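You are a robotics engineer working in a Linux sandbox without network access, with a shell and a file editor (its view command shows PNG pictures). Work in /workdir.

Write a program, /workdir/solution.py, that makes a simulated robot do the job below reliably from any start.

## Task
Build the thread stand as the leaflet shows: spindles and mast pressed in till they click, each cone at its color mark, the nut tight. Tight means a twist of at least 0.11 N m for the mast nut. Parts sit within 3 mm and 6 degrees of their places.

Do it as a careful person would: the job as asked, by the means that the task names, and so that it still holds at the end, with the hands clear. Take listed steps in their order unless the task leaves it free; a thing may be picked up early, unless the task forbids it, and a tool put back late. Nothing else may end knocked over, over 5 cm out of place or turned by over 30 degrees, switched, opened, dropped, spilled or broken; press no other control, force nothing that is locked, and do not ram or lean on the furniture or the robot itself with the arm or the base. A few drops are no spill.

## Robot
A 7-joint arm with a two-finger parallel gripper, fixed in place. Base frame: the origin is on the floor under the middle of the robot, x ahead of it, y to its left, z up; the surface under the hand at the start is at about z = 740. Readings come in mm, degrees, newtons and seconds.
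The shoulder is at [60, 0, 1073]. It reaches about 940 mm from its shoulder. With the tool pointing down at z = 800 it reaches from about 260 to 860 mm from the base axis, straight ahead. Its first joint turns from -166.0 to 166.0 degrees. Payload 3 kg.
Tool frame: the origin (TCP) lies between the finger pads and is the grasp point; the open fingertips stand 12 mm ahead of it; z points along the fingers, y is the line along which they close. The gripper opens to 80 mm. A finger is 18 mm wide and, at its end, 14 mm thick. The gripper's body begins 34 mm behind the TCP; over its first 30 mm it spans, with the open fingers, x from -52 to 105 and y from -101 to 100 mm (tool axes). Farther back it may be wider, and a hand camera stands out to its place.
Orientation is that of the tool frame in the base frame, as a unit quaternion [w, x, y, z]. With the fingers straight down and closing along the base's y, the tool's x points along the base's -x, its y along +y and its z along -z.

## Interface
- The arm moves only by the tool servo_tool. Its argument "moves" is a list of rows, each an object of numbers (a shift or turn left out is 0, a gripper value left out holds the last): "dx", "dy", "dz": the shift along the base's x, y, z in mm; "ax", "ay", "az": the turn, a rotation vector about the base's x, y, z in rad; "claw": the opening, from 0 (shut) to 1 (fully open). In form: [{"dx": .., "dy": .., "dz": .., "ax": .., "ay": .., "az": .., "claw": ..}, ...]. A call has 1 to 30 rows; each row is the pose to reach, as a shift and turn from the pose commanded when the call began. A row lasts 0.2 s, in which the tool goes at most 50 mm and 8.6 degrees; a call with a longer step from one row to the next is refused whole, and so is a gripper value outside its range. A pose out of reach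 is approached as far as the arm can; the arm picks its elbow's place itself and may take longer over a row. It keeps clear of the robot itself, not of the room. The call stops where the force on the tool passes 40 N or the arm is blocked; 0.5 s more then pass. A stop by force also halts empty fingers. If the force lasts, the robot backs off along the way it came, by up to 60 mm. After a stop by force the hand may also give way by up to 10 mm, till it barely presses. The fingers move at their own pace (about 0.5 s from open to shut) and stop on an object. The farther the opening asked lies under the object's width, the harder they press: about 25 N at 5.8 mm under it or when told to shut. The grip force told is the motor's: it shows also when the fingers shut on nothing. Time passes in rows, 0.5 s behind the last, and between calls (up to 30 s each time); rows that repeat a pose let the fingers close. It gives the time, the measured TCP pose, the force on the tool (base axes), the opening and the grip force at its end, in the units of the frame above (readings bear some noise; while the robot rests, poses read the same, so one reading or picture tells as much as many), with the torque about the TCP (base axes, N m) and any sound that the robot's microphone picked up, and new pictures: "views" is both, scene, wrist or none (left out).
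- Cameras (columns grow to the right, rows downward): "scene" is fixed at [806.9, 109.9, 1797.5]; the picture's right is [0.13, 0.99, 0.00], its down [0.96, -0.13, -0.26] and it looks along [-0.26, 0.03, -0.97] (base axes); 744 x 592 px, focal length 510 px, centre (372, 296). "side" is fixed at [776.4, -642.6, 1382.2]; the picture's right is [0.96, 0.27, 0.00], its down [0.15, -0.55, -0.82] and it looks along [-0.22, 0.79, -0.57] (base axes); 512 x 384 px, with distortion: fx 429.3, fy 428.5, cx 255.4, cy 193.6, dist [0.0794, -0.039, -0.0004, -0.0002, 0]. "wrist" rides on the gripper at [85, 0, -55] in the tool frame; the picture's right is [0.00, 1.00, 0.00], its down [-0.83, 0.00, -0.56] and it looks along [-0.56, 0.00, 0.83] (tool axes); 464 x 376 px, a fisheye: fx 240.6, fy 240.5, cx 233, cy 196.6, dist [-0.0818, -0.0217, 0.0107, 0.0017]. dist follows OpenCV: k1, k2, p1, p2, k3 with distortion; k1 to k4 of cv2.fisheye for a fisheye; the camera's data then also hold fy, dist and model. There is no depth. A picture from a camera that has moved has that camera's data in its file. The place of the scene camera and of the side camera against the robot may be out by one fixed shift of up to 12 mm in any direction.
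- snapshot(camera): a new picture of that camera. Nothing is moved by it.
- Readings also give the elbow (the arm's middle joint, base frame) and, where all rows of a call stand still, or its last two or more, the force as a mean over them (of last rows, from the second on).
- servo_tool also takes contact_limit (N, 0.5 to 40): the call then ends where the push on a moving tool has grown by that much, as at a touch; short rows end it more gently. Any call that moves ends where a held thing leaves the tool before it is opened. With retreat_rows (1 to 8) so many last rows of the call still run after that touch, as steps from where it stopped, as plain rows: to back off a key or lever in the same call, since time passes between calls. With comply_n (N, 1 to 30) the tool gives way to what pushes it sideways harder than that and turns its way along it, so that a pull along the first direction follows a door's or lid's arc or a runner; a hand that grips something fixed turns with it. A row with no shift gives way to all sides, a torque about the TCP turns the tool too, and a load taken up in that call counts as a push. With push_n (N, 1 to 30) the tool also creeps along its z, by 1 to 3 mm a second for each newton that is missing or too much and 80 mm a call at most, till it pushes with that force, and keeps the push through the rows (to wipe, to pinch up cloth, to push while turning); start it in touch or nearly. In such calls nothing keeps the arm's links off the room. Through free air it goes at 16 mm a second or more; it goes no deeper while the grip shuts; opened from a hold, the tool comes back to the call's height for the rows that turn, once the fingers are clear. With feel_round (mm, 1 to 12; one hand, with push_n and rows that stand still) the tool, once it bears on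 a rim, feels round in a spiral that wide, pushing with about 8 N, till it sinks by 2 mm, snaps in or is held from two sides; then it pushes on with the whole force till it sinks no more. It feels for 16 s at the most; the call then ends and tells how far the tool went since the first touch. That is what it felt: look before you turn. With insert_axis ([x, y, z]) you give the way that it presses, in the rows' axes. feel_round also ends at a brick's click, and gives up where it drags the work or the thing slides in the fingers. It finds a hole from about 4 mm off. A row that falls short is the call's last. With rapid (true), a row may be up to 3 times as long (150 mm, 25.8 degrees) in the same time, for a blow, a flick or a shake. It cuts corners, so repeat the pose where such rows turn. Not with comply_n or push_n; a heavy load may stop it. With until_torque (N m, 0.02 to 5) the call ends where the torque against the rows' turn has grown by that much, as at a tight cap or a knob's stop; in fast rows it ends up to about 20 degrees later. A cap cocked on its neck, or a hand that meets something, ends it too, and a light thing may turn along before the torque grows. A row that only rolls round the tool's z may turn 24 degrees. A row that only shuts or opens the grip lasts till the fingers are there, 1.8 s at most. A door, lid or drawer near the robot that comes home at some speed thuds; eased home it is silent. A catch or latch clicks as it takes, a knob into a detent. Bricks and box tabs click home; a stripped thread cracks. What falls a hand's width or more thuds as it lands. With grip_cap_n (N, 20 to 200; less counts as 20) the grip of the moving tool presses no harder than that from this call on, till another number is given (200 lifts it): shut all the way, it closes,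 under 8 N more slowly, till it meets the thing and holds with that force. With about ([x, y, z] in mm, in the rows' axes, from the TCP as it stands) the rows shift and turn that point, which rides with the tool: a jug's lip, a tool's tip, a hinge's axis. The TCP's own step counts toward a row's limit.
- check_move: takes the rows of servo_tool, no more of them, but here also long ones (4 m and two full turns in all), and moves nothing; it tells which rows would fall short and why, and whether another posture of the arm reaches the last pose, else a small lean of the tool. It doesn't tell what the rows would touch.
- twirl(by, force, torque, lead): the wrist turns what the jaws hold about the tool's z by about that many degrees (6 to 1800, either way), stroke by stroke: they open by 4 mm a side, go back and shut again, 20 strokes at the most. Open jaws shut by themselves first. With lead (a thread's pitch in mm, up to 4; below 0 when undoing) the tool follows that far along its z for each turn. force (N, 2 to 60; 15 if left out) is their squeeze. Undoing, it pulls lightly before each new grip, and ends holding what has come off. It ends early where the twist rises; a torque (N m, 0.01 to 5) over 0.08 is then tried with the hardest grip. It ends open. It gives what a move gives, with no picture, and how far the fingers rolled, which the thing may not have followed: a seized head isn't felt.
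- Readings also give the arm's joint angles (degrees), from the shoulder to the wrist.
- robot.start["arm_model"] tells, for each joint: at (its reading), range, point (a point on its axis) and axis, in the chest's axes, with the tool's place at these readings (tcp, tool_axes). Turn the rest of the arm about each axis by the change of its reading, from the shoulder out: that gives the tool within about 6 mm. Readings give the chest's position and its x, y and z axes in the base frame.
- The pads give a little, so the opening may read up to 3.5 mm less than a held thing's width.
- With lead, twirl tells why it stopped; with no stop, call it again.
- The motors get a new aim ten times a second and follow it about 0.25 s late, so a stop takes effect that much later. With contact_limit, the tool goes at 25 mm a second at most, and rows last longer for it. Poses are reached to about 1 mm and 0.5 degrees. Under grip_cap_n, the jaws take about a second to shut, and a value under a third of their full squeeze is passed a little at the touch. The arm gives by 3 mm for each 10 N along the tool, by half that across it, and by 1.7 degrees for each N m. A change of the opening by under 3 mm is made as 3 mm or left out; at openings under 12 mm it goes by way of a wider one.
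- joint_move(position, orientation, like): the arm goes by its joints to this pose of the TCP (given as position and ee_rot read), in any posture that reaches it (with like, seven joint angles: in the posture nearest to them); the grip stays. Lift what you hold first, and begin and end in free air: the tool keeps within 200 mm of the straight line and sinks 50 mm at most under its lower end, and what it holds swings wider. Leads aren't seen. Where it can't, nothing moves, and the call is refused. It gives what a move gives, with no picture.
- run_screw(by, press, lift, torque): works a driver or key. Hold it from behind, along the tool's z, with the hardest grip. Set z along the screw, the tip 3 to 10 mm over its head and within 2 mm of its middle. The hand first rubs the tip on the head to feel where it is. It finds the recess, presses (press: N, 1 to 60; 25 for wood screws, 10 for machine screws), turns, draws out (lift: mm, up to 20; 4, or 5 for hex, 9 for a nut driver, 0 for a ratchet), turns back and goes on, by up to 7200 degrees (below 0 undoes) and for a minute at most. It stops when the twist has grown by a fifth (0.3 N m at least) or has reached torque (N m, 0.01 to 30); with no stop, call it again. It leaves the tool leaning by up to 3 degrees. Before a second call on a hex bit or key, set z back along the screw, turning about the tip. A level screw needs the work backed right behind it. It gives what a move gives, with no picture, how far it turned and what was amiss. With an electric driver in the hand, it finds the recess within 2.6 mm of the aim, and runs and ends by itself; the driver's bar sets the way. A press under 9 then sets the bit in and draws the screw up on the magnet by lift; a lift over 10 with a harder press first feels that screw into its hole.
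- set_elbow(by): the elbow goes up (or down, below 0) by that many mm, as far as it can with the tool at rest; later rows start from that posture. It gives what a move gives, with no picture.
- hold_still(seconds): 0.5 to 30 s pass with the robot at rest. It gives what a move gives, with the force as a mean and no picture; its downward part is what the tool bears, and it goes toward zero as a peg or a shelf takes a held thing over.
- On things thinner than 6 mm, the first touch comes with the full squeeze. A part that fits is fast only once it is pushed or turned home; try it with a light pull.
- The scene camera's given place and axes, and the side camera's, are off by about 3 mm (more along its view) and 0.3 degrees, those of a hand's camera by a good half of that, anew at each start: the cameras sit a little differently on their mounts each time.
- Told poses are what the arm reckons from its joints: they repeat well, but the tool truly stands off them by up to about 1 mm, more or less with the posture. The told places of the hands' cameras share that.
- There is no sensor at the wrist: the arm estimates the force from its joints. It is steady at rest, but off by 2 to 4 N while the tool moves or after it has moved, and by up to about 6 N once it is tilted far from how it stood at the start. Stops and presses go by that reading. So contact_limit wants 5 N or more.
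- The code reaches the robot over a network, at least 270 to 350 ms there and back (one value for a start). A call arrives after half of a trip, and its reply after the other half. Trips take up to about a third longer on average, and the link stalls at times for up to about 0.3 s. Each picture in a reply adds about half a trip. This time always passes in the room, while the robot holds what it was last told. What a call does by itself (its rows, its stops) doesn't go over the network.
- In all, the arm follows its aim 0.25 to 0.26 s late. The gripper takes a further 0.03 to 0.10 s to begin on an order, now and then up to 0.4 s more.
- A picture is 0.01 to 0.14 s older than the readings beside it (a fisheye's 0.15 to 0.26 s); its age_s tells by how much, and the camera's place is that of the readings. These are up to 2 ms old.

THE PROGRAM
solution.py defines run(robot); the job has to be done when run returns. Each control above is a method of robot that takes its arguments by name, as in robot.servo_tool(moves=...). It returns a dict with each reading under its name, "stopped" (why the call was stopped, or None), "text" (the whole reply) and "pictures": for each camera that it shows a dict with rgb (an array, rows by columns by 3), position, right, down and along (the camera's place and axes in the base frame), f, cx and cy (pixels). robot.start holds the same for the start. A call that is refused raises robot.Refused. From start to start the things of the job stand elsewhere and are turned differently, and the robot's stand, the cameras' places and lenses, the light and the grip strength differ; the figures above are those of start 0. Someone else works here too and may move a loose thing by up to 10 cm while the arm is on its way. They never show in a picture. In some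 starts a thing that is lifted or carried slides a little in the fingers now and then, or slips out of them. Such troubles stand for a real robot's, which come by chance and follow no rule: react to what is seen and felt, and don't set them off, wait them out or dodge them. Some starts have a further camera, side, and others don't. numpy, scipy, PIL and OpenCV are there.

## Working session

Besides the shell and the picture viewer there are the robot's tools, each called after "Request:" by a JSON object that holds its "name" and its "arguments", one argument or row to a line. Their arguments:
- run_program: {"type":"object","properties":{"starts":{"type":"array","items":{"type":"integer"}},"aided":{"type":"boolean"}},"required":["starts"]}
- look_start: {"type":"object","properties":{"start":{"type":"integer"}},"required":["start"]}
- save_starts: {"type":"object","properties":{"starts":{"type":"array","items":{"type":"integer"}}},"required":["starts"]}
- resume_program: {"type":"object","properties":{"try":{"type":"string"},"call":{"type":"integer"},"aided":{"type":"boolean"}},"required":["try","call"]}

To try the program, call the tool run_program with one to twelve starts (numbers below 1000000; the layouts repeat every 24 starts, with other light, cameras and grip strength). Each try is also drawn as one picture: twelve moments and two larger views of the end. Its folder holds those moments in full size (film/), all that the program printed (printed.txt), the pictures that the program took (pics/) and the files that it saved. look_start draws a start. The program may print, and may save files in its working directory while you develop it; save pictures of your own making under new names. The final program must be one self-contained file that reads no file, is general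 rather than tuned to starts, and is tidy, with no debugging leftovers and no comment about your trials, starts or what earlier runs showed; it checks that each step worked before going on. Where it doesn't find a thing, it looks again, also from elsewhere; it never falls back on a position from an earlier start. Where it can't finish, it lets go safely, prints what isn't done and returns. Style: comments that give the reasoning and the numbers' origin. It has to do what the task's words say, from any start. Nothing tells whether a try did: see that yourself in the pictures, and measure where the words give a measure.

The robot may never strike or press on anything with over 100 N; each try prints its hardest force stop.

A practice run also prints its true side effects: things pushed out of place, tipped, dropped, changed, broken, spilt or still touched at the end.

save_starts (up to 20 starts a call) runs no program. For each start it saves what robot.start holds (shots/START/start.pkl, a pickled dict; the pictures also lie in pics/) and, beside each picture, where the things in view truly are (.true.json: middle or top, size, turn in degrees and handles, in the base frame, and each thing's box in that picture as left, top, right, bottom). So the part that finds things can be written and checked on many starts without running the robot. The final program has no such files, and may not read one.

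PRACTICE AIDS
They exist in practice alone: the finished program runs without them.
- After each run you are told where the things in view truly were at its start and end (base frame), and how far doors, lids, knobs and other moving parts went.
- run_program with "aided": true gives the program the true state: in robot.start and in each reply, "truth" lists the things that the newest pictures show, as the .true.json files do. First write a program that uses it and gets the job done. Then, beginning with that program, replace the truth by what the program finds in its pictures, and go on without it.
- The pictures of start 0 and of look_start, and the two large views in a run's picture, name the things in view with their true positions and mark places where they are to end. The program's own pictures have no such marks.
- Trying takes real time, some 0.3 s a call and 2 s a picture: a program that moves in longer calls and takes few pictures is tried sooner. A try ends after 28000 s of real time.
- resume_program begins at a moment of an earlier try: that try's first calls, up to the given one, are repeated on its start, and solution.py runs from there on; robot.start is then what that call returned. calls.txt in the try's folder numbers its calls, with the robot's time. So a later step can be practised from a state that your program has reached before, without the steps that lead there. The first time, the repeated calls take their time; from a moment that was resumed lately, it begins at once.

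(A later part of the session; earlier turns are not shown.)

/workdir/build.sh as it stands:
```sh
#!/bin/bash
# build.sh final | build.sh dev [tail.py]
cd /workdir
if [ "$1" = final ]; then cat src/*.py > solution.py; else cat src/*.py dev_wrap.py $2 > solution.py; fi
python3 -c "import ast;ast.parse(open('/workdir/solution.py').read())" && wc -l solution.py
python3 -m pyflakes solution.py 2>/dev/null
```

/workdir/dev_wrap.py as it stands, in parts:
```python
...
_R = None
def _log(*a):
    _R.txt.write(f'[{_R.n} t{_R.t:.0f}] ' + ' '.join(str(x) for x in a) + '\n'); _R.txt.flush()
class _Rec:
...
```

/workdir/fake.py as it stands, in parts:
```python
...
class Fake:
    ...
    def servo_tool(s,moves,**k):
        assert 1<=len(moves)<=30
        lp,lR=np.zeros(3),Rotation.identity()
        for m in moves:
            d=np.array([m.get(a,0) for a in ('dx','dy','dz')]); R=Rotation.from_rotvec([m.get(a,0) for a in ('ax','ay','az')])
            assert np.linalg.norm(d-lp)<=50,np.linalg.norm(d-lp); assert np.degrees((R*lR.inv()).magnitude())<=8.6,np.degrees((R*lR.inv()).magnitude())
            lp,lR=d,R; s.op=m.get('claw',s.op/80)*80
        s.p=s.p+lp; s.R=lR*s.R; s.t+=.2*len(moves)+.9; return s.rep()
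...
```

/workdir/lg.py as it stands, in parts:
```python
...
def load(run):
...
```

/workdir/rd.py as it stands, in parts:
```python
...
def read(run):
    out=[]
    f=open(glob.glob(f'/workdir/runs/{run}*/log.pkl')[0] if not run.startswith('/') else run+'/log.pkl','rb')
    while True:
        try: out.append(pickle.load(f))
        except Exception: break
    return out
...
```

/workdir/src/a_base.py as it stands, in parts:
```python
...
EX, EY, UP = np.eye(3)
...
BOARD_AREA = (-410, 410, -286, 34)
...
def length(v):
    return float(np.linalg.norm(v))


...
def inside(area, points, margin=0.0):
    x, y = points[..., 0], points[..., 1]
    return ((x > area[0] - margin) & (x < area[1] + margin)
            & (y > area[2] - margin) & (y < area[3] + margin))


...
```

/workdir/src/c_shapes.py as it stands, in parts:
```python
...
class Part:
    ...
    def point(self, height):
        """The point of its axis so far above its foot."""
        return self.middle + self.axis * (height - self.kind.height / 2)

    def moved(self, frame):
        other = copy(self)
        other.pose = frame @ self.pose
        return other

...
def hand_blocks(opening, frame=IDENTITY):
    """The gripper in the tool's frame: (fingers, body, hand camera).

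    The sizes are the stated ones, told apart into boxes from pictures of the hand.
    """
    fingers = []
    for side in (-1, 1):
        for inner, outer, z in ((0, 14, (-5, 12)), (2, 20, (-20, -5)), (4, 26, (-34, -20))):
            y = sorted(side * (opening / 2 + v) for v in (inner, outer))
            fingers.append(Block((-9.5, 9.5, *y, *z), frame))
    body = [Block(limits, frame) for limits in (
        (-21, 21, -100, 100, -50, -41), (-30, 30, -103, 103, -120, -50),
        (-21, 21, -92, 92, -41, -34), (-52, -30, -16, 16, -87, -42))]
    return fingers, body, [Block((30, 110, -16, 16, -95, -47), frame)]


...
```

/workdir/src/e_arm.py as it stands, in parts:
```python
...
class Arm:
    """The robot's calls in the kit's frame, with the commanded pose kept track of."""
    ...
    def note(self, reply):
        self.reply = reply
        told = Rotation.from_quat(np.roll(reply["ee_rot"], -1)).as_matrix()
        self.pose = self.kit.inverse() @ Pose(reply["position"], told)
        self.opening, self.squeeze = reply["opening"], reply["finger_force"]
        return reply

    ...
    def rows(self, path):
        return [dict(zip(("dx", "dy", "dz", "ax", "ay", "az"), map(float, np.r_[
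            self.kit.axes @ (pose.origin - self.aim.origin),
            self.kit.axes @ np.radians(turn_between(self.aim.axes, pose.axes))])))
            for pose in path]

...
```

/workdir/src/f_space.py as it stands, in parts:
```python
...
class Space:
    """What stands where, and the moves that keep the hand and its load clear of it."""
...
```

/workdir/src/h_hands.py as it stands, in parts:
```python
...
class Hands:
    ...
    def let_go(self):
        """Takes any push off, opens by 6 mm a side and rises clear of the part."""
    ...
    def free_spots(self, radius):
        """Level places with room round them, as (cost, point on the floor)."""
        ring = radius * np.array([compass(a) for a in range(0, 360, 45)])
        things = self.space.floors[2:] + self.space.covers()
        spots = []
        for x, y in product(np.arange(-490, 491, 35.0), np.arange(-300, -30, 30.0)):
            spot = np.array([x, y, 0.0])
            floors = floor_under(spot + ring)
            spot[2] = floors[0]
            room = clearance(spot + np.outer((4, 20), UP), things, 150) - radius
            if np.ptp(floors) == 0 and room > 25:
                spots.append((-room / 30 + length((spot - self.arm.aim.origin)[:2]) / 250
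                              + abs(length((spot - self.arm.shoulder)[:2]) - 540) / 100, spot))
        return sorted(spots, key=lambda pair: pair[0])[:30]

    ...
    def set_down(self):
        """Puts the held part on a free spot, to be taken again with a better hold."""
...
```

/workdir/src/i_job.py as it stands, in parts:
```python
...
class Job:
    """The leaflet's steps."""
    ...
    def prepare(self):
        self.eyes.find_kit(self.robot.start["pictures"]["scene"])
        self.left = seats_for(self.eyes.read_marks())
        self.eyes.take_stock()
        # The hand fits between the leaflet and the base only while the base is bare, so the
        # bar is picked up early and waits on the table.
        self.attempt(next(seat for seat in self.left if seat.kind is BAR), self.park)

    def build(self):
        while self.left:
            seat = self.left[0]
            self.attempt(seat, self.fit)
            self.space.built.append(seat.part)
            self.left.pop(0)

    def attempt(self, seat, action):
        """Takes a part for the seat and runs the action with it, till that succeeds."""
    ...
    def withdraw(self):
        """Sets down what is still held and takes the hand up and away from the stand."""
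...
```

Request:
{"name": "resume_program", "arguments": {
  "try": "runs/014_start103",
  "call": 153,
  "aided": true
}}

```text
start 103: the program ran to its end; ended at 367 s after 33 calls; force stops 0; side effects: none; picture: runs/018_start103/film.png
truly, at the start (base frame, mm): foam pad middle [34.0, 670.0, 750.0], turned 70.0 degrees; cone holder middle [106.0, 354.0, 768.0], turned -40.0 degrees; yellow thread cone middle [715.0, 462.0, 802.0], turned 0.0 degrees; foam pad middle [136.0, 540.0, 753.0], turned -33.0 degrees; cone holder middle [538.0, 343.0, 768.0], turned 83.0 degrees; green thread cone middle [615.0, 567.0, 802.0], turned 0.0 degrees; foam pad middle [29.0, 416.0, 753.0], turned 142.0 degrees; cone holder middle [291.0, 318.0, 763.0], turned 26.0 degrees; red thread cone middle [615.0, 462.0, 802.0], turned 0.0 degrees; foam pad middle [316.0, 397.0, 753.0], turned 77.0 degrees; cone holder middle [706.0, 379.0, 768.0], turned 60.0 degrees; blue thread cone middle [744.0, 578.0, 802.0], turned -121.0 degrees; thread guide bar middle [380.0, 622.0, 765.0], turned 0.0 degrees; spindle middle [-5.0, 612.0, 794.0], turned 0.0 degrees; spindle middle [35.0, 612.0, 794.0], turned 0.0 degrees; spindle middle [75.0, 612.0, 794.0], turned 0.0 degrees
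truly, at the end (base frame, mm): foam pad middle [34.0, 670.0, 750.0], turned 71.0 degrees; cone holder middle [106.0, 354.0, 768.0], turned -40.0 degrees; yellow thread cone middle [715.0, 462.0, 802.0], turned 0.0 degrees; foam pad middle [136.0, 540.0, 753.0], turned -33.0 degrees; cone holder middle [538.0, 343.0, 768.0], turned 83.0 degrees; green thread cone middle [615.0, 567.0, 802.0], turned 0.0 degrees; foam pad middle [29.0, 416.0, 753.0], turned 142.0 degrees; cone holder middle [291.0, 318.0, 763.0], turned 26.0 degrees; red thread cone middle [615.0, 462.0, 802.0], turned 0.0 degrees; foam pad middle [316.0, 397.0, 753.0], turned 77.0 degrees; cone holder middle [706.0, 379.0, 768.0], turned 60.0 degrees; blue thread cone middle [744.0, 578.0, 802.0], turned -121.0 degrees; thread guide bar middle [-121.0, 474.0, 744.0], turned -90.0 degrees; spindle middle [268.0, 495.0, 800.0], turned -31.0 degrees; spindle middle [343.0, 495.0, 800.0], turned -32.0 degrees; spindle middle [418.0, 495.0, 800.0], turned -31.0 degrees
0 y 90 top at -65 half 16.3 True [-3.3, -1.5, 1.6]
0 y 45 top at -60 half 17.6 True [-4.0, -1.0, 2.9]
0 y 28 top at -60 half 17.8 True [-3.8, -0.1, 1.5]
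0 y 28 top at -49 half 17.4 True [-4.2, -1.2, 3.3]
0 y -28 top at -60 half 18.0 True [-1.9, -0.3, 2.8]
180 y 62 top at -55 half 18.0 True [-4.6, -2.7, 3.6]
180 y 45 top at -60 half 18.7 True [-4.0, -0.7, 2.9]
180 y 28 top at -60 half 18.3 True [-1.2, -1.0, 2.2]
180 y 28 top at -49 half 18.4 True [-3.0, -2.0, 2.9]
calls 186 time 367 real 194
```

```bash
cd /workdir && python3 - <<'EOF'
def sub(f, a, b, n=1):
    s=open(f).read(); assert s.count(a)>=1, (f,a); open(f,'w').write(s.replace(a,b) if n==0 else s.replace(a,b,n))
sub('src/c_shapes.py',"(-21, 21, -100, 100, -50, -41), (-30, 30, -103, 103, -120, -50),","(-20.5, 20.5, -101, 101, -66, -41), (-30, 30, -103, 103, -120, -66),")
sub('src/c_shapes.py',"(-21, 21, -92, 92, -41, -34)","(-20.5, 20.5, -92, 92, -41, -34)")
sub('src/h_hands.py',"""                spots.append((-room / 30 + length((spot - self.arm.aim.origin)[:2]) / 250
""","""                # On the board, a part has farther to roll before it falls off the table.
                spots.append((-room / 30 + length((spot - self.arm.aim.origin)[:2]) / 250
                              + 3 * ~inside(BOARD_AREA, spot, -radius - 20)
""")
EOF
cat > tail_inj.py <<'EOF'

# ---- practice only: lets a carried part fall at a random row
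import random as _rnd
_follow = Arm.follow
_INJ = dict(todo=0)
def _follow2(self, path, opening=None, **options):
    sp = _R.job.space
    if _INJ['todo'] and sp.load is not None and len(path) >= 9 and not options and opening is None and length((path[-1].origin - self.aim.origin)[:2]) > 40:
        _INJ['todo'] -= 1
        k = _INJ['rnd'].randint(1, min(len(path), 30) - 3); part = path[:k + 2]; rows = self.rows(part)
        rows[k]['claw'] = min(1.0, (_R.job.hands.width + 7) / 80)
        self.note(self.robot.servo_tool(moves=rows)); self.aim = part[-1]
        h = sp.load.moved(path[k - 1]); _log('DROP', h.kind.name, 'row', k, 'of', len(path), 'foot', h.point(0), 'way', path[k].origin - path[k - 1].origin)
        return 'the held thing left the tool'
    return _follow(self, path, opening, **options)
Arm.follow = _follow2
def _plan(job, plan):
    sp = job.space; seats = list(job.left); job.TRIES = 7
    for i, drops in plan:
        seat = seats[i]
        if seat.onto is not None and seat.onto not in sp.built: continue
        _INJ['todo'] = drops; t = _R.t; job.last_place = None; job.left = seats[i:]
        try:
            job.attempt(seat, job.fit); sp.built.append(seat.part); res = 'ok'
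        except (Failed, job.robot.Refused) as e:
            res = 'FAIL'; _log('GAVE UP', e)
            if sp.load is not None:
                try: job.hands.set_down()
                except Failed: job.hands.let_go()
            bad = [p for p in sp.loose if p.kind is seat.kind and p.tilt > 35]
            sp.loose = [p for p in sp.loose if p not in bad]; sp.built += bad
        if drops or res != 'ok': _OUT.append(f'{seat.kind.name.split()[-1]}{i}:{res}/{_R.t - t:.0f}')
_OUT = []
def run(robot):
    robot = _Rec(robot); robot.job = job = Job(robot)
    import builtins; pr = builtins.print; globals()['print'] = _log
    seed = int(abs(robot.start['position'][0]) * 10 + robot.start['pictures']['scene']['rgb'].sum()) % 100003
    _INJ['rnd'] = _rnd.Random(seed)
    try:
        job.prepare(); _plan(job, _PLANS[seed % len(_PLANS)]); job.withdraw()
    except Exception:
        _log(_tb.format_exc()); pr(_tb.format_exc()[-300:])
    pr(' '.join(_OUT), 'time', round(robot.t), 'real', round(_tm.time() - robot.t0))
_PLANS = [[(0, 1), (1, 1), (2, 1), (3, 1), (12, 1), (17, 1), (18, 1)],
          [(0, 0), (1, 0), (7, 1), (6, 1), (11, 1), (10, 1), (16, 1), (15, 1)]]
EOF
./build.sh dev tail_inj.py
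```

```text
2316 solution.py
```

Request:
{"name": "run_program", "arguments": {
  "starts": [110,111,112,113,114,115,116,117],
  "aided": true
}}

```text
start 110: the program ran to its end; ended at 1630 s after 1049 calls; force stops 0; side effects: ts nut on the floor; picture: runs/019_start110/film.png
truly, at the start (base frame, mm): foam pad middle [230.0, 392.0, 753.0], turned -9.0 degrees; cone holder middle [332.0, 118.0, 763.0], turned -34.0 degrees; yellow thread cone middle [739.0, -159.0, 802.0], turned -86.0 degrees; foam pad middle [461.0, 116.0, 753.0], turned 44.0 degrees; cone holder middle [289.0, 197.0, 768.0], turned 44.0 degrees; green thread cone middle [765.0, 37.0, 802.0], turned -45.0 degrees; foam pad middle [206.0, 268.0, 753.0], turned -121.0 degrees; cone holder middle [637.0, -186.0, 763.0], turned 127.0 degrees; red thread cone middle [691.0, -38.0, 802.0], turned -45.0 degrees; foam pad middle [363.0, 346.0, 753.0], turned 5.0 degrees; cone holder middle [660.0, -114.0, 768.0], turned -178.0 degrees; blue thread cone middle [837.0, -76.0, 802.0], turned -97.0 degrees; thread guide bar middle [638.0, 242.0, 765.0], turned -45.0 degrees; spindle middle [359.0, 507.0, 794.0], turned -45.0 degrees; spindle middle [387.0, 479.0, 794.0], turned -45.0 degrees; spindle middle [415.0, 450.0, 794.0], turned -45.0 degrees
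truly, at the end (base frame, mm): foam pad middle [635.0, -14.0, 753.0], turned -104.0 degrees; cone holder middle [575.0, 125.0, 790.0], turned -158.0 degrees; yellow thread cone middle [739.0, -159.0, 802.0], turned -86.0 degrees; foam pad middle [628.0, 73.0, 775.0], turned 83.0 degrees; cone holder middle [627.0, 73.0, 799.0], turned -23.0 degrees; green thread cone middle [765.0, 37.0, 802.0], turned -45.0 degrees; foam pad middle [519.0, 94.0, 753.0], turned -83.0 degrees; cone holder middle [575.0, 125.0, 828.0], turned -160.0 degrees; red thread cone middle [575.0, 126.0, 853.0], turned 24.0 degrees; foam pad middle [550.0, 39.0, 753.0], turned -72.0 degrees; cone holder middle [660.0, -114.0, 768.0], turned -178.0 degrees; blue thread cone middle [627.0, 73.0, 833.0], turned -80.0 degrees; thread guide bar middle [180.0, 490.0, 744.0], turned 45.0 degrees; spindle middle [359.0, 507.0, 794.0], turned -45.0 degrees; spindle middle [575.0, 126.0, 800.0], turned -88.0 degrees; spindle middle [628.0, 72.0, 800.0], turned -88.0 degrees
pad7:ok/165 pad6:FAIL/384 holder11:ok/57 holder10:FAIL/349 cone16:ok/139 cone15:FAIL/342 time 1630 real 3164

start 111: the program ran to its end; ended at 1510 s after 1166 calls; force stops 0; side effects: none; picture: runs/019_start111/film.png
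truly, at the start (base frame, mm): foam pad middle [435.0, 66.0, 753.0], turned 1.0 degrees; cone holder middle [310.0, 96.0, 768.0], turned 142.0 degrees; yellow thread cone middle [364.0, -666.0, 802.0], turned 167.0 degrees; foam pad middle [351.0, -246.0, 753.0], turned 93.0 degrees; cone holder middle [268.0, -346.0, 763.0], turned 5.0 degrees; green thread cone middle [517.0, -515.0, 802.0], turned -90.0 degrees; foam pad middle [329.0, -96.0, 753.0], turned 15.0 degrees; cone holder middle [323.0, -14.0, 768.0], turned -48.0 degrees; red thread cone middle [412.0, -515.0, 802.0], turned -90.0 degrees; foam pad middle [471.0, -17.0, 753.0], turned -53.0 degrees; cone holder middle [332.0, -385.0, 768.0], turned -90.0 degrees; blue thread cone middle [493.0, -632.0, 802.0], turned 162.0 degrees; thread guide bar middle [572.0, -280.0, 765.0], turned -90.0 degrees; spindle middle [562.0, 105.0, 794.0], turned -90.0 degrees; spindle middle [562.0, 65.0, 794.0], turned -90.0 degrees; spindle middle [562.0, 25.0, 794.0], turned -90.0 degrees
truly, at the end (base frame, mm): foam pad middle [428.0, -431.0, 775.0], turned -36.0 degrees; cone holder middle [310.0, 96.0, 768.0], turned 142.0 degrees; yellow thread cone middle [364.0, -666.0, 802.0], turned 167.0 degrees; foam pad middle [425.0, -463.0, 753.0], turned -62.0 degrees; cone holder middle [268.0, -347.0, 763.0], turned 5.0 degrees; green thread cone middle [517.0, -515.0, 802.0], turned -90.0 degrees; foam pad middle [376.0, -374.0, 753.0], turned -123.0 degrees; cone holder middle [323.0, -14.0, 768.0], turned -48.0 degrees; red thread cone middle [443.0, -314.0, 832.0], turned -80.0 degrees; foam pad middle [461.0, -342.0, 775.0], turned 134.0 degrees; cone holder middle [445.0, -317.0, 799.0], turned -65.0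 degrees; blue thread cone middle [529.0, -356.0, 786.0], turned 87.0 degrees; thread guide bar middle [500.0, 219.0, 744.0], turned 0.0 degrees; spindle middle [445.0, -392.0, 800.0], turned -152.0 degrees; spindle middle [445.0, -317.0, 800.0], turned -137.0 degrees; spindle middle [562.0, 25.0, 794.0], turned -90.0 degrees
pad7:FAIL/535 pad6:FAIL/27 holder11:FAIL/278 holder10:ok/46 cone16:FAIL/339 cone15:ok/85 time 1510 real 2930

start 112: the program ran to its end; ended at 1368 s after 844 calls; force stops 8, the hardest at 46 N; side effects: none; picture: runs/019_start112/film.png
truly, at the start (base frame, mm): foam pad middle [310.0, 467.0, 753.0], turned 81.0 degrees; cone holder middle [513.0, 95.0, 768.0], turned -65.0 degrees; yellow thread cone middle [787.0, -131.0, 802.0], turned 31.0 degrees; foam pad middle [508.0, 525.0, 749.0], turned -145.0 degrees; cone holder middle [332.0, 267.0, 768.0], turned 92.0 degrees; green thread cone middle [800.0, 72.0, 802.0], turned -45.0 degrees; foam pad middle [264.0, 305.0, 753.0], turned 81.0 degrees; cone holder middle [401.0, 124.0, 763.0], turned 24.0 degrees; red thread cone middle [726.0, -2.0, 802.0], turned -45.0 degrees; foam pad middle [454.0, 328.0, 753.0], turned -139.0 degrees; cone holder middle [590.0, 3.0, 768.0], turned -105.0 degrees; blue thread cone middle [928.0, 20.0, 802.0], turned -12.0 degrees; thread guide bar middle [673.0, 277.0, 765.0], turned -45.0 degrees; spindle middle [394.0, 542.0, 794.0], turned -45.0 degrees; spindle middle [422.0, 514.0, 794.0], turned -45.0 degrees; spindle middle [450.0, 486.0, 794.0], turned -45.0 degrees
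truly, at the end (base frame, mm): foam pad middle [310.0, 467.0, 753.0], turned 81.0 degrees; cone holder middle [514.0, 95.0, 768.0], turned -65.0 degrees; yellow thread cone middle [787.0, -131.0, 802.0], turned 31.0 degrees; foam pad middle [509.0, 526.0, 749.0], turned -145.0 degrees; cone holder middle [333.0, 267.0, 768.0], turned 92.0 degrees; green thread cone middle [801.0, 72.0, 802.0], turned -45.0 degrees; foam pad middle [233.0, 291.0, 750.0], turned 78.0 degrees; cone holder middle [400.0, 123.0, 763.0], turned 23.0 degrees; red thread cone middle [727.0, -2.0, 802.0], turned -45.0 degrees; foam pad middle [441.0, 348.0, 753.0], turned -162.0 degrees; cone holder middle [590.0, 3.0, 768.0], turned -105.0 degrees; blue thread cone middle [928.0, 20.0, 802.0], turned -12.0 degrees; thread guide bar middle [185.0, 495.0, 744.0], turned 45.0 degrees; spindle middle [599.0, 141.0, 775.0], turned -51.0 degrees; spindle middle [394.0, 346.0, 753.0], turned -11.0 degrees; spindle middle [610.0, 162.0, 800.0], turned -77.0 degrees
spindle0:ok/77 spindle1:ok/88 spindle2:FAIL/428 spindle3:FAIL/379 mast12:FAIL/264 time 1368 real 3757

start 113: the program ran to its end; ended at 2019 s after 1102 calls; force stops 1, the hardest at 64 N; side effects: none; picture: runs/019_start113/film.png
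truly, at the start (base frame, mm): foam pad middle [9.0, 600.0, 753.0], turned 46.0 degrees; cone holder middle [320.0, 414.0, 768.0], turned -130.0 degrees; yellow thread cone middle [715.0, 512.0, 802.0], turned 0.0 degrees; foam pad middle [175.0, 553.0, 753.0], turned -89.0 degrees; cone holder middle [213.0, 389.0, 768.0], turned 50.0 degrees; green thread cone middle [615.0, 617.0, 802.0], turned 0.0 degrees; foam pad middle [67.0, 421.0, 753.0], turned -80.0 degrees; cone holder middle [374.0, 369.0, 763.0], turned 0.0 degrees; red thread cone middle [615.0, 512.0, 802.0], turned 0.0 degrees; foam pad middle [139.0, 444.0, 753.0], turned 90.0 degrees; cone holder middle [703.0, 438.0, 768.0], turned 99.0 degrees; blue thread cone middle [738.0, 602.0, 802.0], turned 133.0 degrees; thread guide bar middle [380.0, 672.0, 765.0], turned 0.0 degrees; spindle middle [-5.0, 662.0, 794.0], turned 0.0 degrees; spindle middle [35.0, 662.0, 794.0], turned 0.0 degrees; spindle middle [75.0, 662.0, 794.0], turned 0.0 degrees
truly, at the end (base frame, mm): foam pad middle [455.0, 507.0, 766.0], turned 114.0 degrees; cone holder middle [346.0, 535.0, 790.0], turned 131.0 degrees; yellow thread cone middle [715.0, 513.0, 802.0], turned 0.0 degrees; foam pad middle [544.0, 499.0, 753.0], turned -175.0 degrees; cone holder middle [413.0, 524.0, 785.0], turned 144.0 degrees; green thread cone middle [615.0, 618.0, 802.0], turned 0.0 degrees; foam pad middle [491.0, 472.0, 753.0], turned -122.0 degrees; cone holder middle [64.0, 491.0, 768.0], turned -159.0 degrees; red thread cone middle [657.0, 453.0, 771.0], turned 88.0 degrees; foam pad middle [512.0, 558.0, 796.0], turned 39.0 degrees; cone holder middle [494.0, 561.0, 839.0], turned 102.0 degrees; blue thread cone middle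 [738.0, 603.0, 802.0], turned 133.0 degrees; thread guide bar middle [-122.0, 483.0, 744.0], turned -90.0 degrees; spindle middle [494.0, 561.0, 800.0], turned -44.0 degrees; spindle middle [420.0, 556.0, 800.0], turned -30.0 degrees; spindle middle [75.0, 663.0, 794.0], turned 0.0 degrees
pad7:FAIL/629 pad6:FAIL/200 holder11:FAIL/348 holder10:FAIL/365 cone16:FAIL/80 cone15:FAIL/196 time 2018 real 4635

start 114: the program ran to its end; ended at 1705 s after 1139 calls; force stops 0; side effects: none; picture: runs/019_start114/film.png
truly, at the start (base frame, mm): foam pad middle [310.0, 399.0, 753.0], turned -21.0 degrees; cone holder middle [279.0, 322.0, 768.0], turned -51.0 degrees; yellow thread cone middle [882.0, -86.0, 802.0], turned 157.0 degrees; foam pad middle [422.0, 408.0, 753.0], turned -45.0 degrees; cone holder middle [311.0, 209.0, 763.0], turned 162.0 degrees; green thread cone middle [800.0, 72.0, 802.0], turned -45.0 degrees; foam pad middle [393.0, 147.0, 752.0], turned 33.0 degrees; cone holder middle [542.0, 129.0, 768.0], turned -131.0 degrees; red thread cone middle [726.0, -2.0, 802.0], turned -45.0 degrees; foam pad middle [363.0, 312.0, 753.0], turned 82.0 degrees; cone holder middle [684.0, -94.0, 768.0], turned 114.0 degrees; blue thread cone middle [915.0, 33.0, 802.0], turned 69.0 degrees; thread guide bar middle [673.0, 277.0, 765.0], turned -45.0 degrees; spindle middle [394.0, 542.0, 794.0], turned -45.0 degrees; spindle middle [422.0, 514.0, 794.0], turned -45.0 degrees; spindle middle [450.0, 486.0, 794.0], turned -45.0 degrees
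truly, at the end (base frame, mm): foam pad middle [687.0, 62.0, 769.0], turned -3.0 degrees; cone holder middle [555.0, 86.0, 763.0], turned 4.0 degrees; yellow thread cone middle [882.0, -86.0, 802.0], turned 157.0 degrees; foam pad middle [635.0, 132.0, 776.0], turned -173.0 degrees; cone holder middle [311.0, 209.0, 763.0], turned 161.0 degrees; green thread cone middle [801.0, 72.0, 802.0], turned -45.0 degrees; foam pad middle [652.0, 117.0, 805.0], turned -110.0 degrees; cone holder middle [538.0, 128.0, 768.0], turned -133.0 degrees; red thread cone middle [606.0, 165.0, 830.0], turned -26.0 degrees; foam pad middle [579.0, 126.0, 768.0], turned 103.0 degrees; cone holder middle [610.0, 161.0, 798.0], turned 115.0 degrees; blue thread cone middle [732.0, 88.0, 785.0], turned 47.0 degrees; thread guide bar middle [186.0, 495.0, 744.0], turned 45.0 degrees; spindle middle [610.0, 161.0, 800.0], turned -88.0 degrees; spindle middle [422.0, 514.0, 794.0], turned -45.0 degrees; spindle middle [663.0, 108.0, 800.0], turned -89.0 degrees
pad7:FAIL/533 pad6:FAIL/361 holder11:FAIL/270 holder10:ok/34 cone16:FAIL/233 cone15:ok/87 time 1705 real 3371

start 115: the program ran to its end; ended at 1084 s after 599 calls; force stops 0; side effects: ts spindle2 on the floor; picture: runs/019_start115/film.png
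truly, at the start (base frame, mm): foam pad middle [158.0, 356.0, 753.0], turned 168.0 degrees; cone holder middle [7.0, 287.0, 754.0], turned -162.0 degrees; yellow thread cone middle [678.0, 477.0, 802.0], turned -155.0 degrees; foam pad middle [33.0, 526.0, 753.0], turned 62.0 degrees; cone holder middle [245.0, 382.0, 768.0], turned 0.0 degrees; green thread cone middle [515.0, 567.0, 802.0], turned 0.0 degrees; foam pad middle [-122.0, 411.0, 753.0], turned -128.0 degrees; cone holder middle [439.0, 320.0, 759.0], turned 117.0 degrees; red thread cone middle [515.0, 462.0, 802.0], turned 0.0 degrees; foam pad middle [28.0, 432.0, 753.0], turned 27.0 degrees; cone holder middle [552.0, 370.0, 768.0], turned -73.0 degrees; blue thread cone middle [637.0, 612.0, 802.0], turned 75.0 degrees; thread guide bar middle [280.0, 622.0, 765.0], turned 0.0 degrees; spindle middle [-105.0, 612.0, 794.0], turned 0.0 degrees; spindle middle [-65.0, 612.0, 794.0], turned 0.0 degrees; spindle middle [-25.0, 612.0, 794.0], turned 0.0 degrees
truly, at the end (base frame, mm): foam pad middle [158.0, 356.0, 753.0], turned 168.0 degrees; cone holder middle [7.0, 287.0, 754.0], turned -162.0 degrees; yellow thread cone middle [678.0, 477.0, 802.0], turned -155.0 degrees; foam pad middle [33.0, 526.0, 753.0], turned 62.0 degrees; cone holder middle [245.0, 382.0, 768.0], turned 0.0 degrees; green thread cone middle [515.0, 567.0, 802.0], turned 0.0 degrees; foam pad middle [-122.0, 411.0, 753.0], turned -128.0 degrees; cone holder middle [439.0, 320.0, 759.0], turned 117.0 degrees; red thread cone middle [515.0, 462.0, 802.0], turned 0.0 degrees; foam pad middle [28.0, 432.0, 753.0], turned 27.0 degrees; cone holder middle [552.0, 370.0, 768.0], turned -73.0 degrees; blue thread cone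 middle [637.0, 612.0, 802.0], turned 75.0 degrees; thread guide bar middle [-219.0, 432.0, 744.0], turned 90.0 degrees; spindle middle [393.0, 495.0, 800.0], turned -45.0 degrees; spindle middle [168.0, 495.0, 800.0], turned 40.0 degrees; spindle middle [257.0, 482.0, 4.0], turned 49.0 degrees
spindle0:ok/91 spindle1:ok/163 spindle2:FAIL/271 spindle3:ok/114 mast12:FAIL/326 time 1084 real 2240

start 116: the program ran to its end; ended at 1392 s after 804 calls; force stops 0; side effects: none; picture: runs/019_start116/film.png
truly, at the start (base frame, mm): foam pad middle [-8.0, 413.0, 753.0], turned -66.0 degrees; cone holder middle [238.0, 298.0, 768.0], turned 36.0 degrees; yellow thread cone middle [721.0, 379.0, 802.0], turned -72.0 degrees; foam pad middle [139.0, 485.0, 753.0], turned -13.0 degrees; cone holder middle [511.0, 270.0, 759.0], turned 157.0 degrees; green thread cone middle [615.0, 517.0, 802.0], turned 0.0 degrees; foam pad middle [51.0, 318.0, 753.0], turned 60.0 degrees; cone holder middle [356.0, 302.0, 768.0], turned 156.0 degrees; red thread cone middle [615.0, 412.0, 802.0], turned 0.0 degrees; foam pad middle [154.0, 411.0, 753.0], turned -176.0 degrees; cone holder middle [485.0, 332.0, 768.0], turned 0.0 degrees; blue thread cone middle [746.0, 508.0, 802.0], turned 58.0 degrees; thread guide bar middle [380.0, 572.0, 765.0], turned 0.0 degrees; spindle middle [-5.0, 562.0, 794.0], turned 0.0 degrees; spindle middle [35.0, 562.0, 794.0], turned 0.0 degrees; spindle middle [75.0, 562.0, 794.0], turned 0.0 degrees
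truly, at the end (base frame, mm): foam pad middle [552.0, 401.0, 753.0], turned -120.0 degrees; cone holder middle [418.0, 446.0, 790.0], turned 15.0 degrees; yellow thread cone middle [721.0, 379.0, 802.0], turned -72.0 degrees; foam pad middle [438.0, 394.0, 773.0], turned 149.0 degrees; cone holder middle [362.0, 352.0, 763.0], turned -160.0 degrees; green thread cone middle [615.0, 517.0, 802.0], turned 0.0 degrees; foam pad middle [519.0, 393.0, 768.0], turned 6.0 degrees; cone holder middle [499.0, 359.0, 763.0], turned -112.0 degrees; red thread cone middle [418.0, 446.0, 824.0], turned 161.0 degrees; foam pad middle [459.0, 406.0, 775.0], turned -75.0 degrees; cone holder middle [492.0, 445.0, 790.0], turned 3.0 degrees; blue thread cone middle [610.0, 458.0, 771.0], turned 110.0 degrees; thread guide bar middle [-121.0, 504.0, 744.0], turned -90.0 degrees; spindle middle [493.0, 445.0, 800.0], turned -46.0 degrees; spindle middle [418.0, 445.0, 800.0], turned -46.0 degrees; spindle middle [75.0, 562.0, 794.0], turned 0.0 degrees
pad7:ok/179 pad6:FAIL/519 holder11:ok/86 holder10:ok/87 cone16:FAIL/136 cone15:ok/188 time 1392 real 2746

start 117: the program ran to its end; ended at 1582 s after 1539 calls; force stops 0; side effects: none; picture: runs/019_start117/film.png
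truly, at the start (base frame, mm): foam pad middle [27.0, 429.0, 751.0], turned 124.0 degrees; cone holder middle [-73.0, 605.0, 768.0], turned 37.0 degrees; yellow thread cone middle [683.0, 538.0, 802.0], turned 43.0 degrees; foam pad middle [128.0, 569.0, 753.0], turned 175.0 degrees; cone holder middle [256.0, 479.0, 768.0], turned 29.0 degrees; green thread cone middle [565.0, 667.0, 802.0], turned 0.0 degrees; foam pad middle [156.0, 428.0, 751.0], turned 175.0 degrees; cone holder middle [359.0, 449.0, 768.0], turned 83.0 degrees; red thread cone middle [565.0, 562.0, 802.0], turned 0.0 degrees; foam pad middle [120.0, 645.0, 753.0], turned 34.0 degrees; cone holder middle [486.0, 499.0, 768.0], turned -83.0 degrees; blue thread cone middle [700.0, 642.0, 802.0], turned -13.0 degrees; thread guide bar middle [330.0, 722.0, 765.0], turned 0.0 degrees; spindle middle [-55.0, 712.0, 794.0], turned 0.0 degrees; spindle middle [-15.0, 712.0, 794.0], turned 0.0 degrees; spindle middle [25.0, 712.0, 794.0], turned 0.0 degrees
truly, at the end (base frame, mm): foam pad middle [524.0, 641.0, 768.0], turned -61.0 degrees; cone holder middle [-73.0, 605.0, 768.0], turned 37.0 degrees; yellow thread cone middle [683.0, 538.0, 802.0], turned 43.0 degrees; foam pad middle [403.0, 604.0, 775.0], turned 18.0 degrees; cone holder middle [331.0, 520.0, 768.0], turned 17.0 degrees; green thread cone middle [565.0, 667.0, 802.0], turned 0.0 degrees; foam pad middle [425.0, 603.0, 805.0], turned 84.0 degrees; cone holder middle [359.0, 449.0, 768.0], turned 83.0 degrees; red thread cone middle [552.0, 553.0, 802.0], turned 1.0 degrees; foam pad middle [446.0, 520.0, 753.0], turned -53.0 degrees; cone holder middle [488.0, 494.0, 768.0], turned -69.0 degrees; blue thread cone middle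 [477.0, 593.0, 855.0], turned -86.0 degrees; thread guide bar middle [-171.0, 532.0, 744.0], turned -90.0 degrees; spindle middle [443.0, 595.0, 800.0], turned -45.0 degrees; spindle middle [368.0, 595.0, 800.0], turned -31.0 degrees; spindle middle [25.0, 712.0, 794.0], turned 0.0 degrees
pad7:FAIL/443 pad6:FAIL/46 holder11:FAIL/203 holder10:FAIL/188 cone16:FAIL/271 cone15:FAIL/223 time 1582 real 3002
```

```bash
cd /workdir && cat > sl.sh <<'EOF'
#!/bin/bash
# sl.sh run from-pattern nlines : compact log
grep -v "^ *$" runs/$1/log.txt | grep -v "stops so far.*\]$" | grep -v "bring FAILED\|fit FAILED\|take FAILED\|look_again [a-z]" | awk -v p="$2" '$0~p{f=1} f' | head -${3:-40} | sed -e 's/  */ /g; s/servo_tool //; s/contact_limit/lim/; s/true-est/te/; s/foam //g; s/cone holder/holder/g; s/\[ /[/g; s/ t[0-9]*\]/]/' | cut -c1-${4:-150}
EOF
chmod +x sl.sh; ./sl.sh 019_start111 "TOOK foam" 48
```

```text
[128] TOOK pad head 90 lean 0 slant 0 op 40.3 10.9 load [-0.2 0. 1.3]
[130] DROP pad row 10 of 15 foot [112.5 -179. 837.2] way [0. 16.6 18.8]
[130] pad: it slipped out of the fingers
[139] at_seat pad None L 0.01 
[148] noted pad [' [113.5 -179.1 765.4] T34.2/-90 te [-0.5 0. 0.6] T32']
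[153] look_at pad [-346. -136.7 752.5] T0.0/109 L 0.95 was [-0.1 -0.5 0.3] te [0. -0.1 0.5] T0
[162] {'lim': 7} z 763.8 F [-1.1 0. 2.4] op 69.5 []
[164] TOOK pad head 180 lean 0 slant 0 op 40.3 11.0 load [0.3 0. 2.4]
[167] check_load pad L 0.3 -> 0.5 shift [-7. -0.2 4.6] foot [-7.3 -0.2 4.6] turn [0.1 -1.5 1. ] te [5.1 -5.4 5.1] T0
[170] check_load pad L 0.56 -> 0.56 shift [0. 0. 0.] foot [0. 0. 0.] turn [0. 0. 0.] te [4.5 -5.2 5.3] T1
[171] brought pad ('head 135 lean 1', 'goal z', np.float64(790.2), 'short', 27, 'off', array([-0.4, 1.1]))
[172] {'lim': 9} z 860.3 F [0. -0.8 0.8] op 40.3 ['stopped in row 4: touch']
[173] {'push_n': 8, 'feel_round': 4} z 849.4 F [-0.7 -0.5 0.3] op 39.6 ['the tool went since the first touch: [0.3, 0.0, -7.5]', 'stopped in row 3: it
[174] {'lim': 9} z 817.4 F [-1.4 -1.6 4.7] op 39.6 []
[183] at_seat pad None L 0.03 te [13.6 -0.1 21. ] T90
[183] pad: it is not on its rod
[190] at_seat pad None L 0.03 te [13.6 -0.1 21. ] T90
[199] noted pad []
[223] noted pad [' [409. -78.3 765.3] T73.3/0 ']
[228] look_at pad [-262.9 -101.2 752.7] T0.0/73 L 0.94 was [-0.1 0.3 0.1] te [0. 0.4 0.3] T0
[236] {'lim': 7} z 763.1 F [-0.1 -0.5 0.5] op 69.5 []
[238] TOOK pad head 105 lean 0 slant 0 op 40.0 8.9 load [0.6 -0. 2.4]
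[241] check_load pad L 0.19 -> 0.54 shift [-8.2 -0.3 5.2] foot [-8.5 -0.4 5.2] turn [0.2 -1.3 1.7] te [-6.6 -5.1 5.8] T0
[244] check_load pad L 0.56 -> 0.66 shift [-4.4 -0.2 3.8] foot [-4.8 -0.2 3.8] turn [0.1 -2. 0.9] te [-9.5 -8.2 10. ] T1
[247] check_load pad L 0.58 -> 0.58 shift [0. 0. 0.] foot [0. 0. 0.] turn [0. 0. 0.] te [-10.3 -6.1 10.7] T3
[248] brought pad ('head 32 lean 3', 'goal z', np.float64(795.1), 'short', 21, 'off', array([-0.7, 0.2]))
[249] {'lim': 9} z 857.1 F [-0.5 -0.6 0.8] op 39.6 ['stopped in row 6: touch']
[258] at_seat pad None L -0.03 te [13.6 -0.1 21. ] T90
[258] pad: it is not on its rod
[265] at_seat pad None L -0.05 te [13.6 -0.1 21. ] T90
[274] noted pad []
[312] noted pad [' [-304.9 -288.9 765. ] T88.5/86 ']
[317] look_at pad [-183.9 -243.2 752.8] T0.0/26 L 0.9 was [-0.2 -0.1 0.2] te [-0.1 0.3 0.2] T0
[325] {'lim': 7} z 764.7 F [0.4 -2.3 4.4] op 69.8 []
[327] TOOK pad head 60 lean 10 slant -10 op 40.0 10.4 load [-0.9 -0. 4.2]
[330] check_load pad L 0.3 -> 0.48 shift [-6.8 -0.4 4.6] foot [-7.2 -0.6 4.6] turn [0.3 -2. 2.4] te [-4.2 -3.5 6.6] T0
[333] check_load pad L 0.43 -> 0.59 shift [-5.6 -0.3 4.6] foot [-6.1 -0.4 4.4] turn [0.1 -2.7 1. ] te [-8.1 -7.1 12.3] T2
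[336] check_load pad L 0.6 -> 0.6 shift [0. 0. 0.] foot [0. 0. 0.] turn [0. 0. 0.] te [-7. -6.7 12.8] T5
[337] brought pad ('head 48 lean 15', 'goal z', np.float64(799.3), 'short', 18, 'off', array([-0.6, 0.7]))
[338] {'lim': 9} z 856.6 F [-1. -1.2 1. ] op 39.6 ['stopped in row 7: touch']
[348] at_seat pad None L 0.1 te [13.6 -0.1 21. ] T90
[348] pad: it is not on its rod
[355] at_seat pad None L 0.08 te [13.6 -0.1 21. ] T90
[365] noted pad []
[404] noted pad [' [-390.9 -338.6 767.4] T101.4/90 ']
[409] look_at pad [114. -180.5 765. ] T31.9/-89 L 0.82 was [-0.5 1.3 0.4] te [0. 0.4 1. ] T31
[421] {'lim': 7} z 771.9 F [-0.5 1.1 2.6] op 69.5 []
[423] TOOK pad head 90 lean 24 slant -5 op 40.0 11.3 load [0.5 0. -0.3]
```

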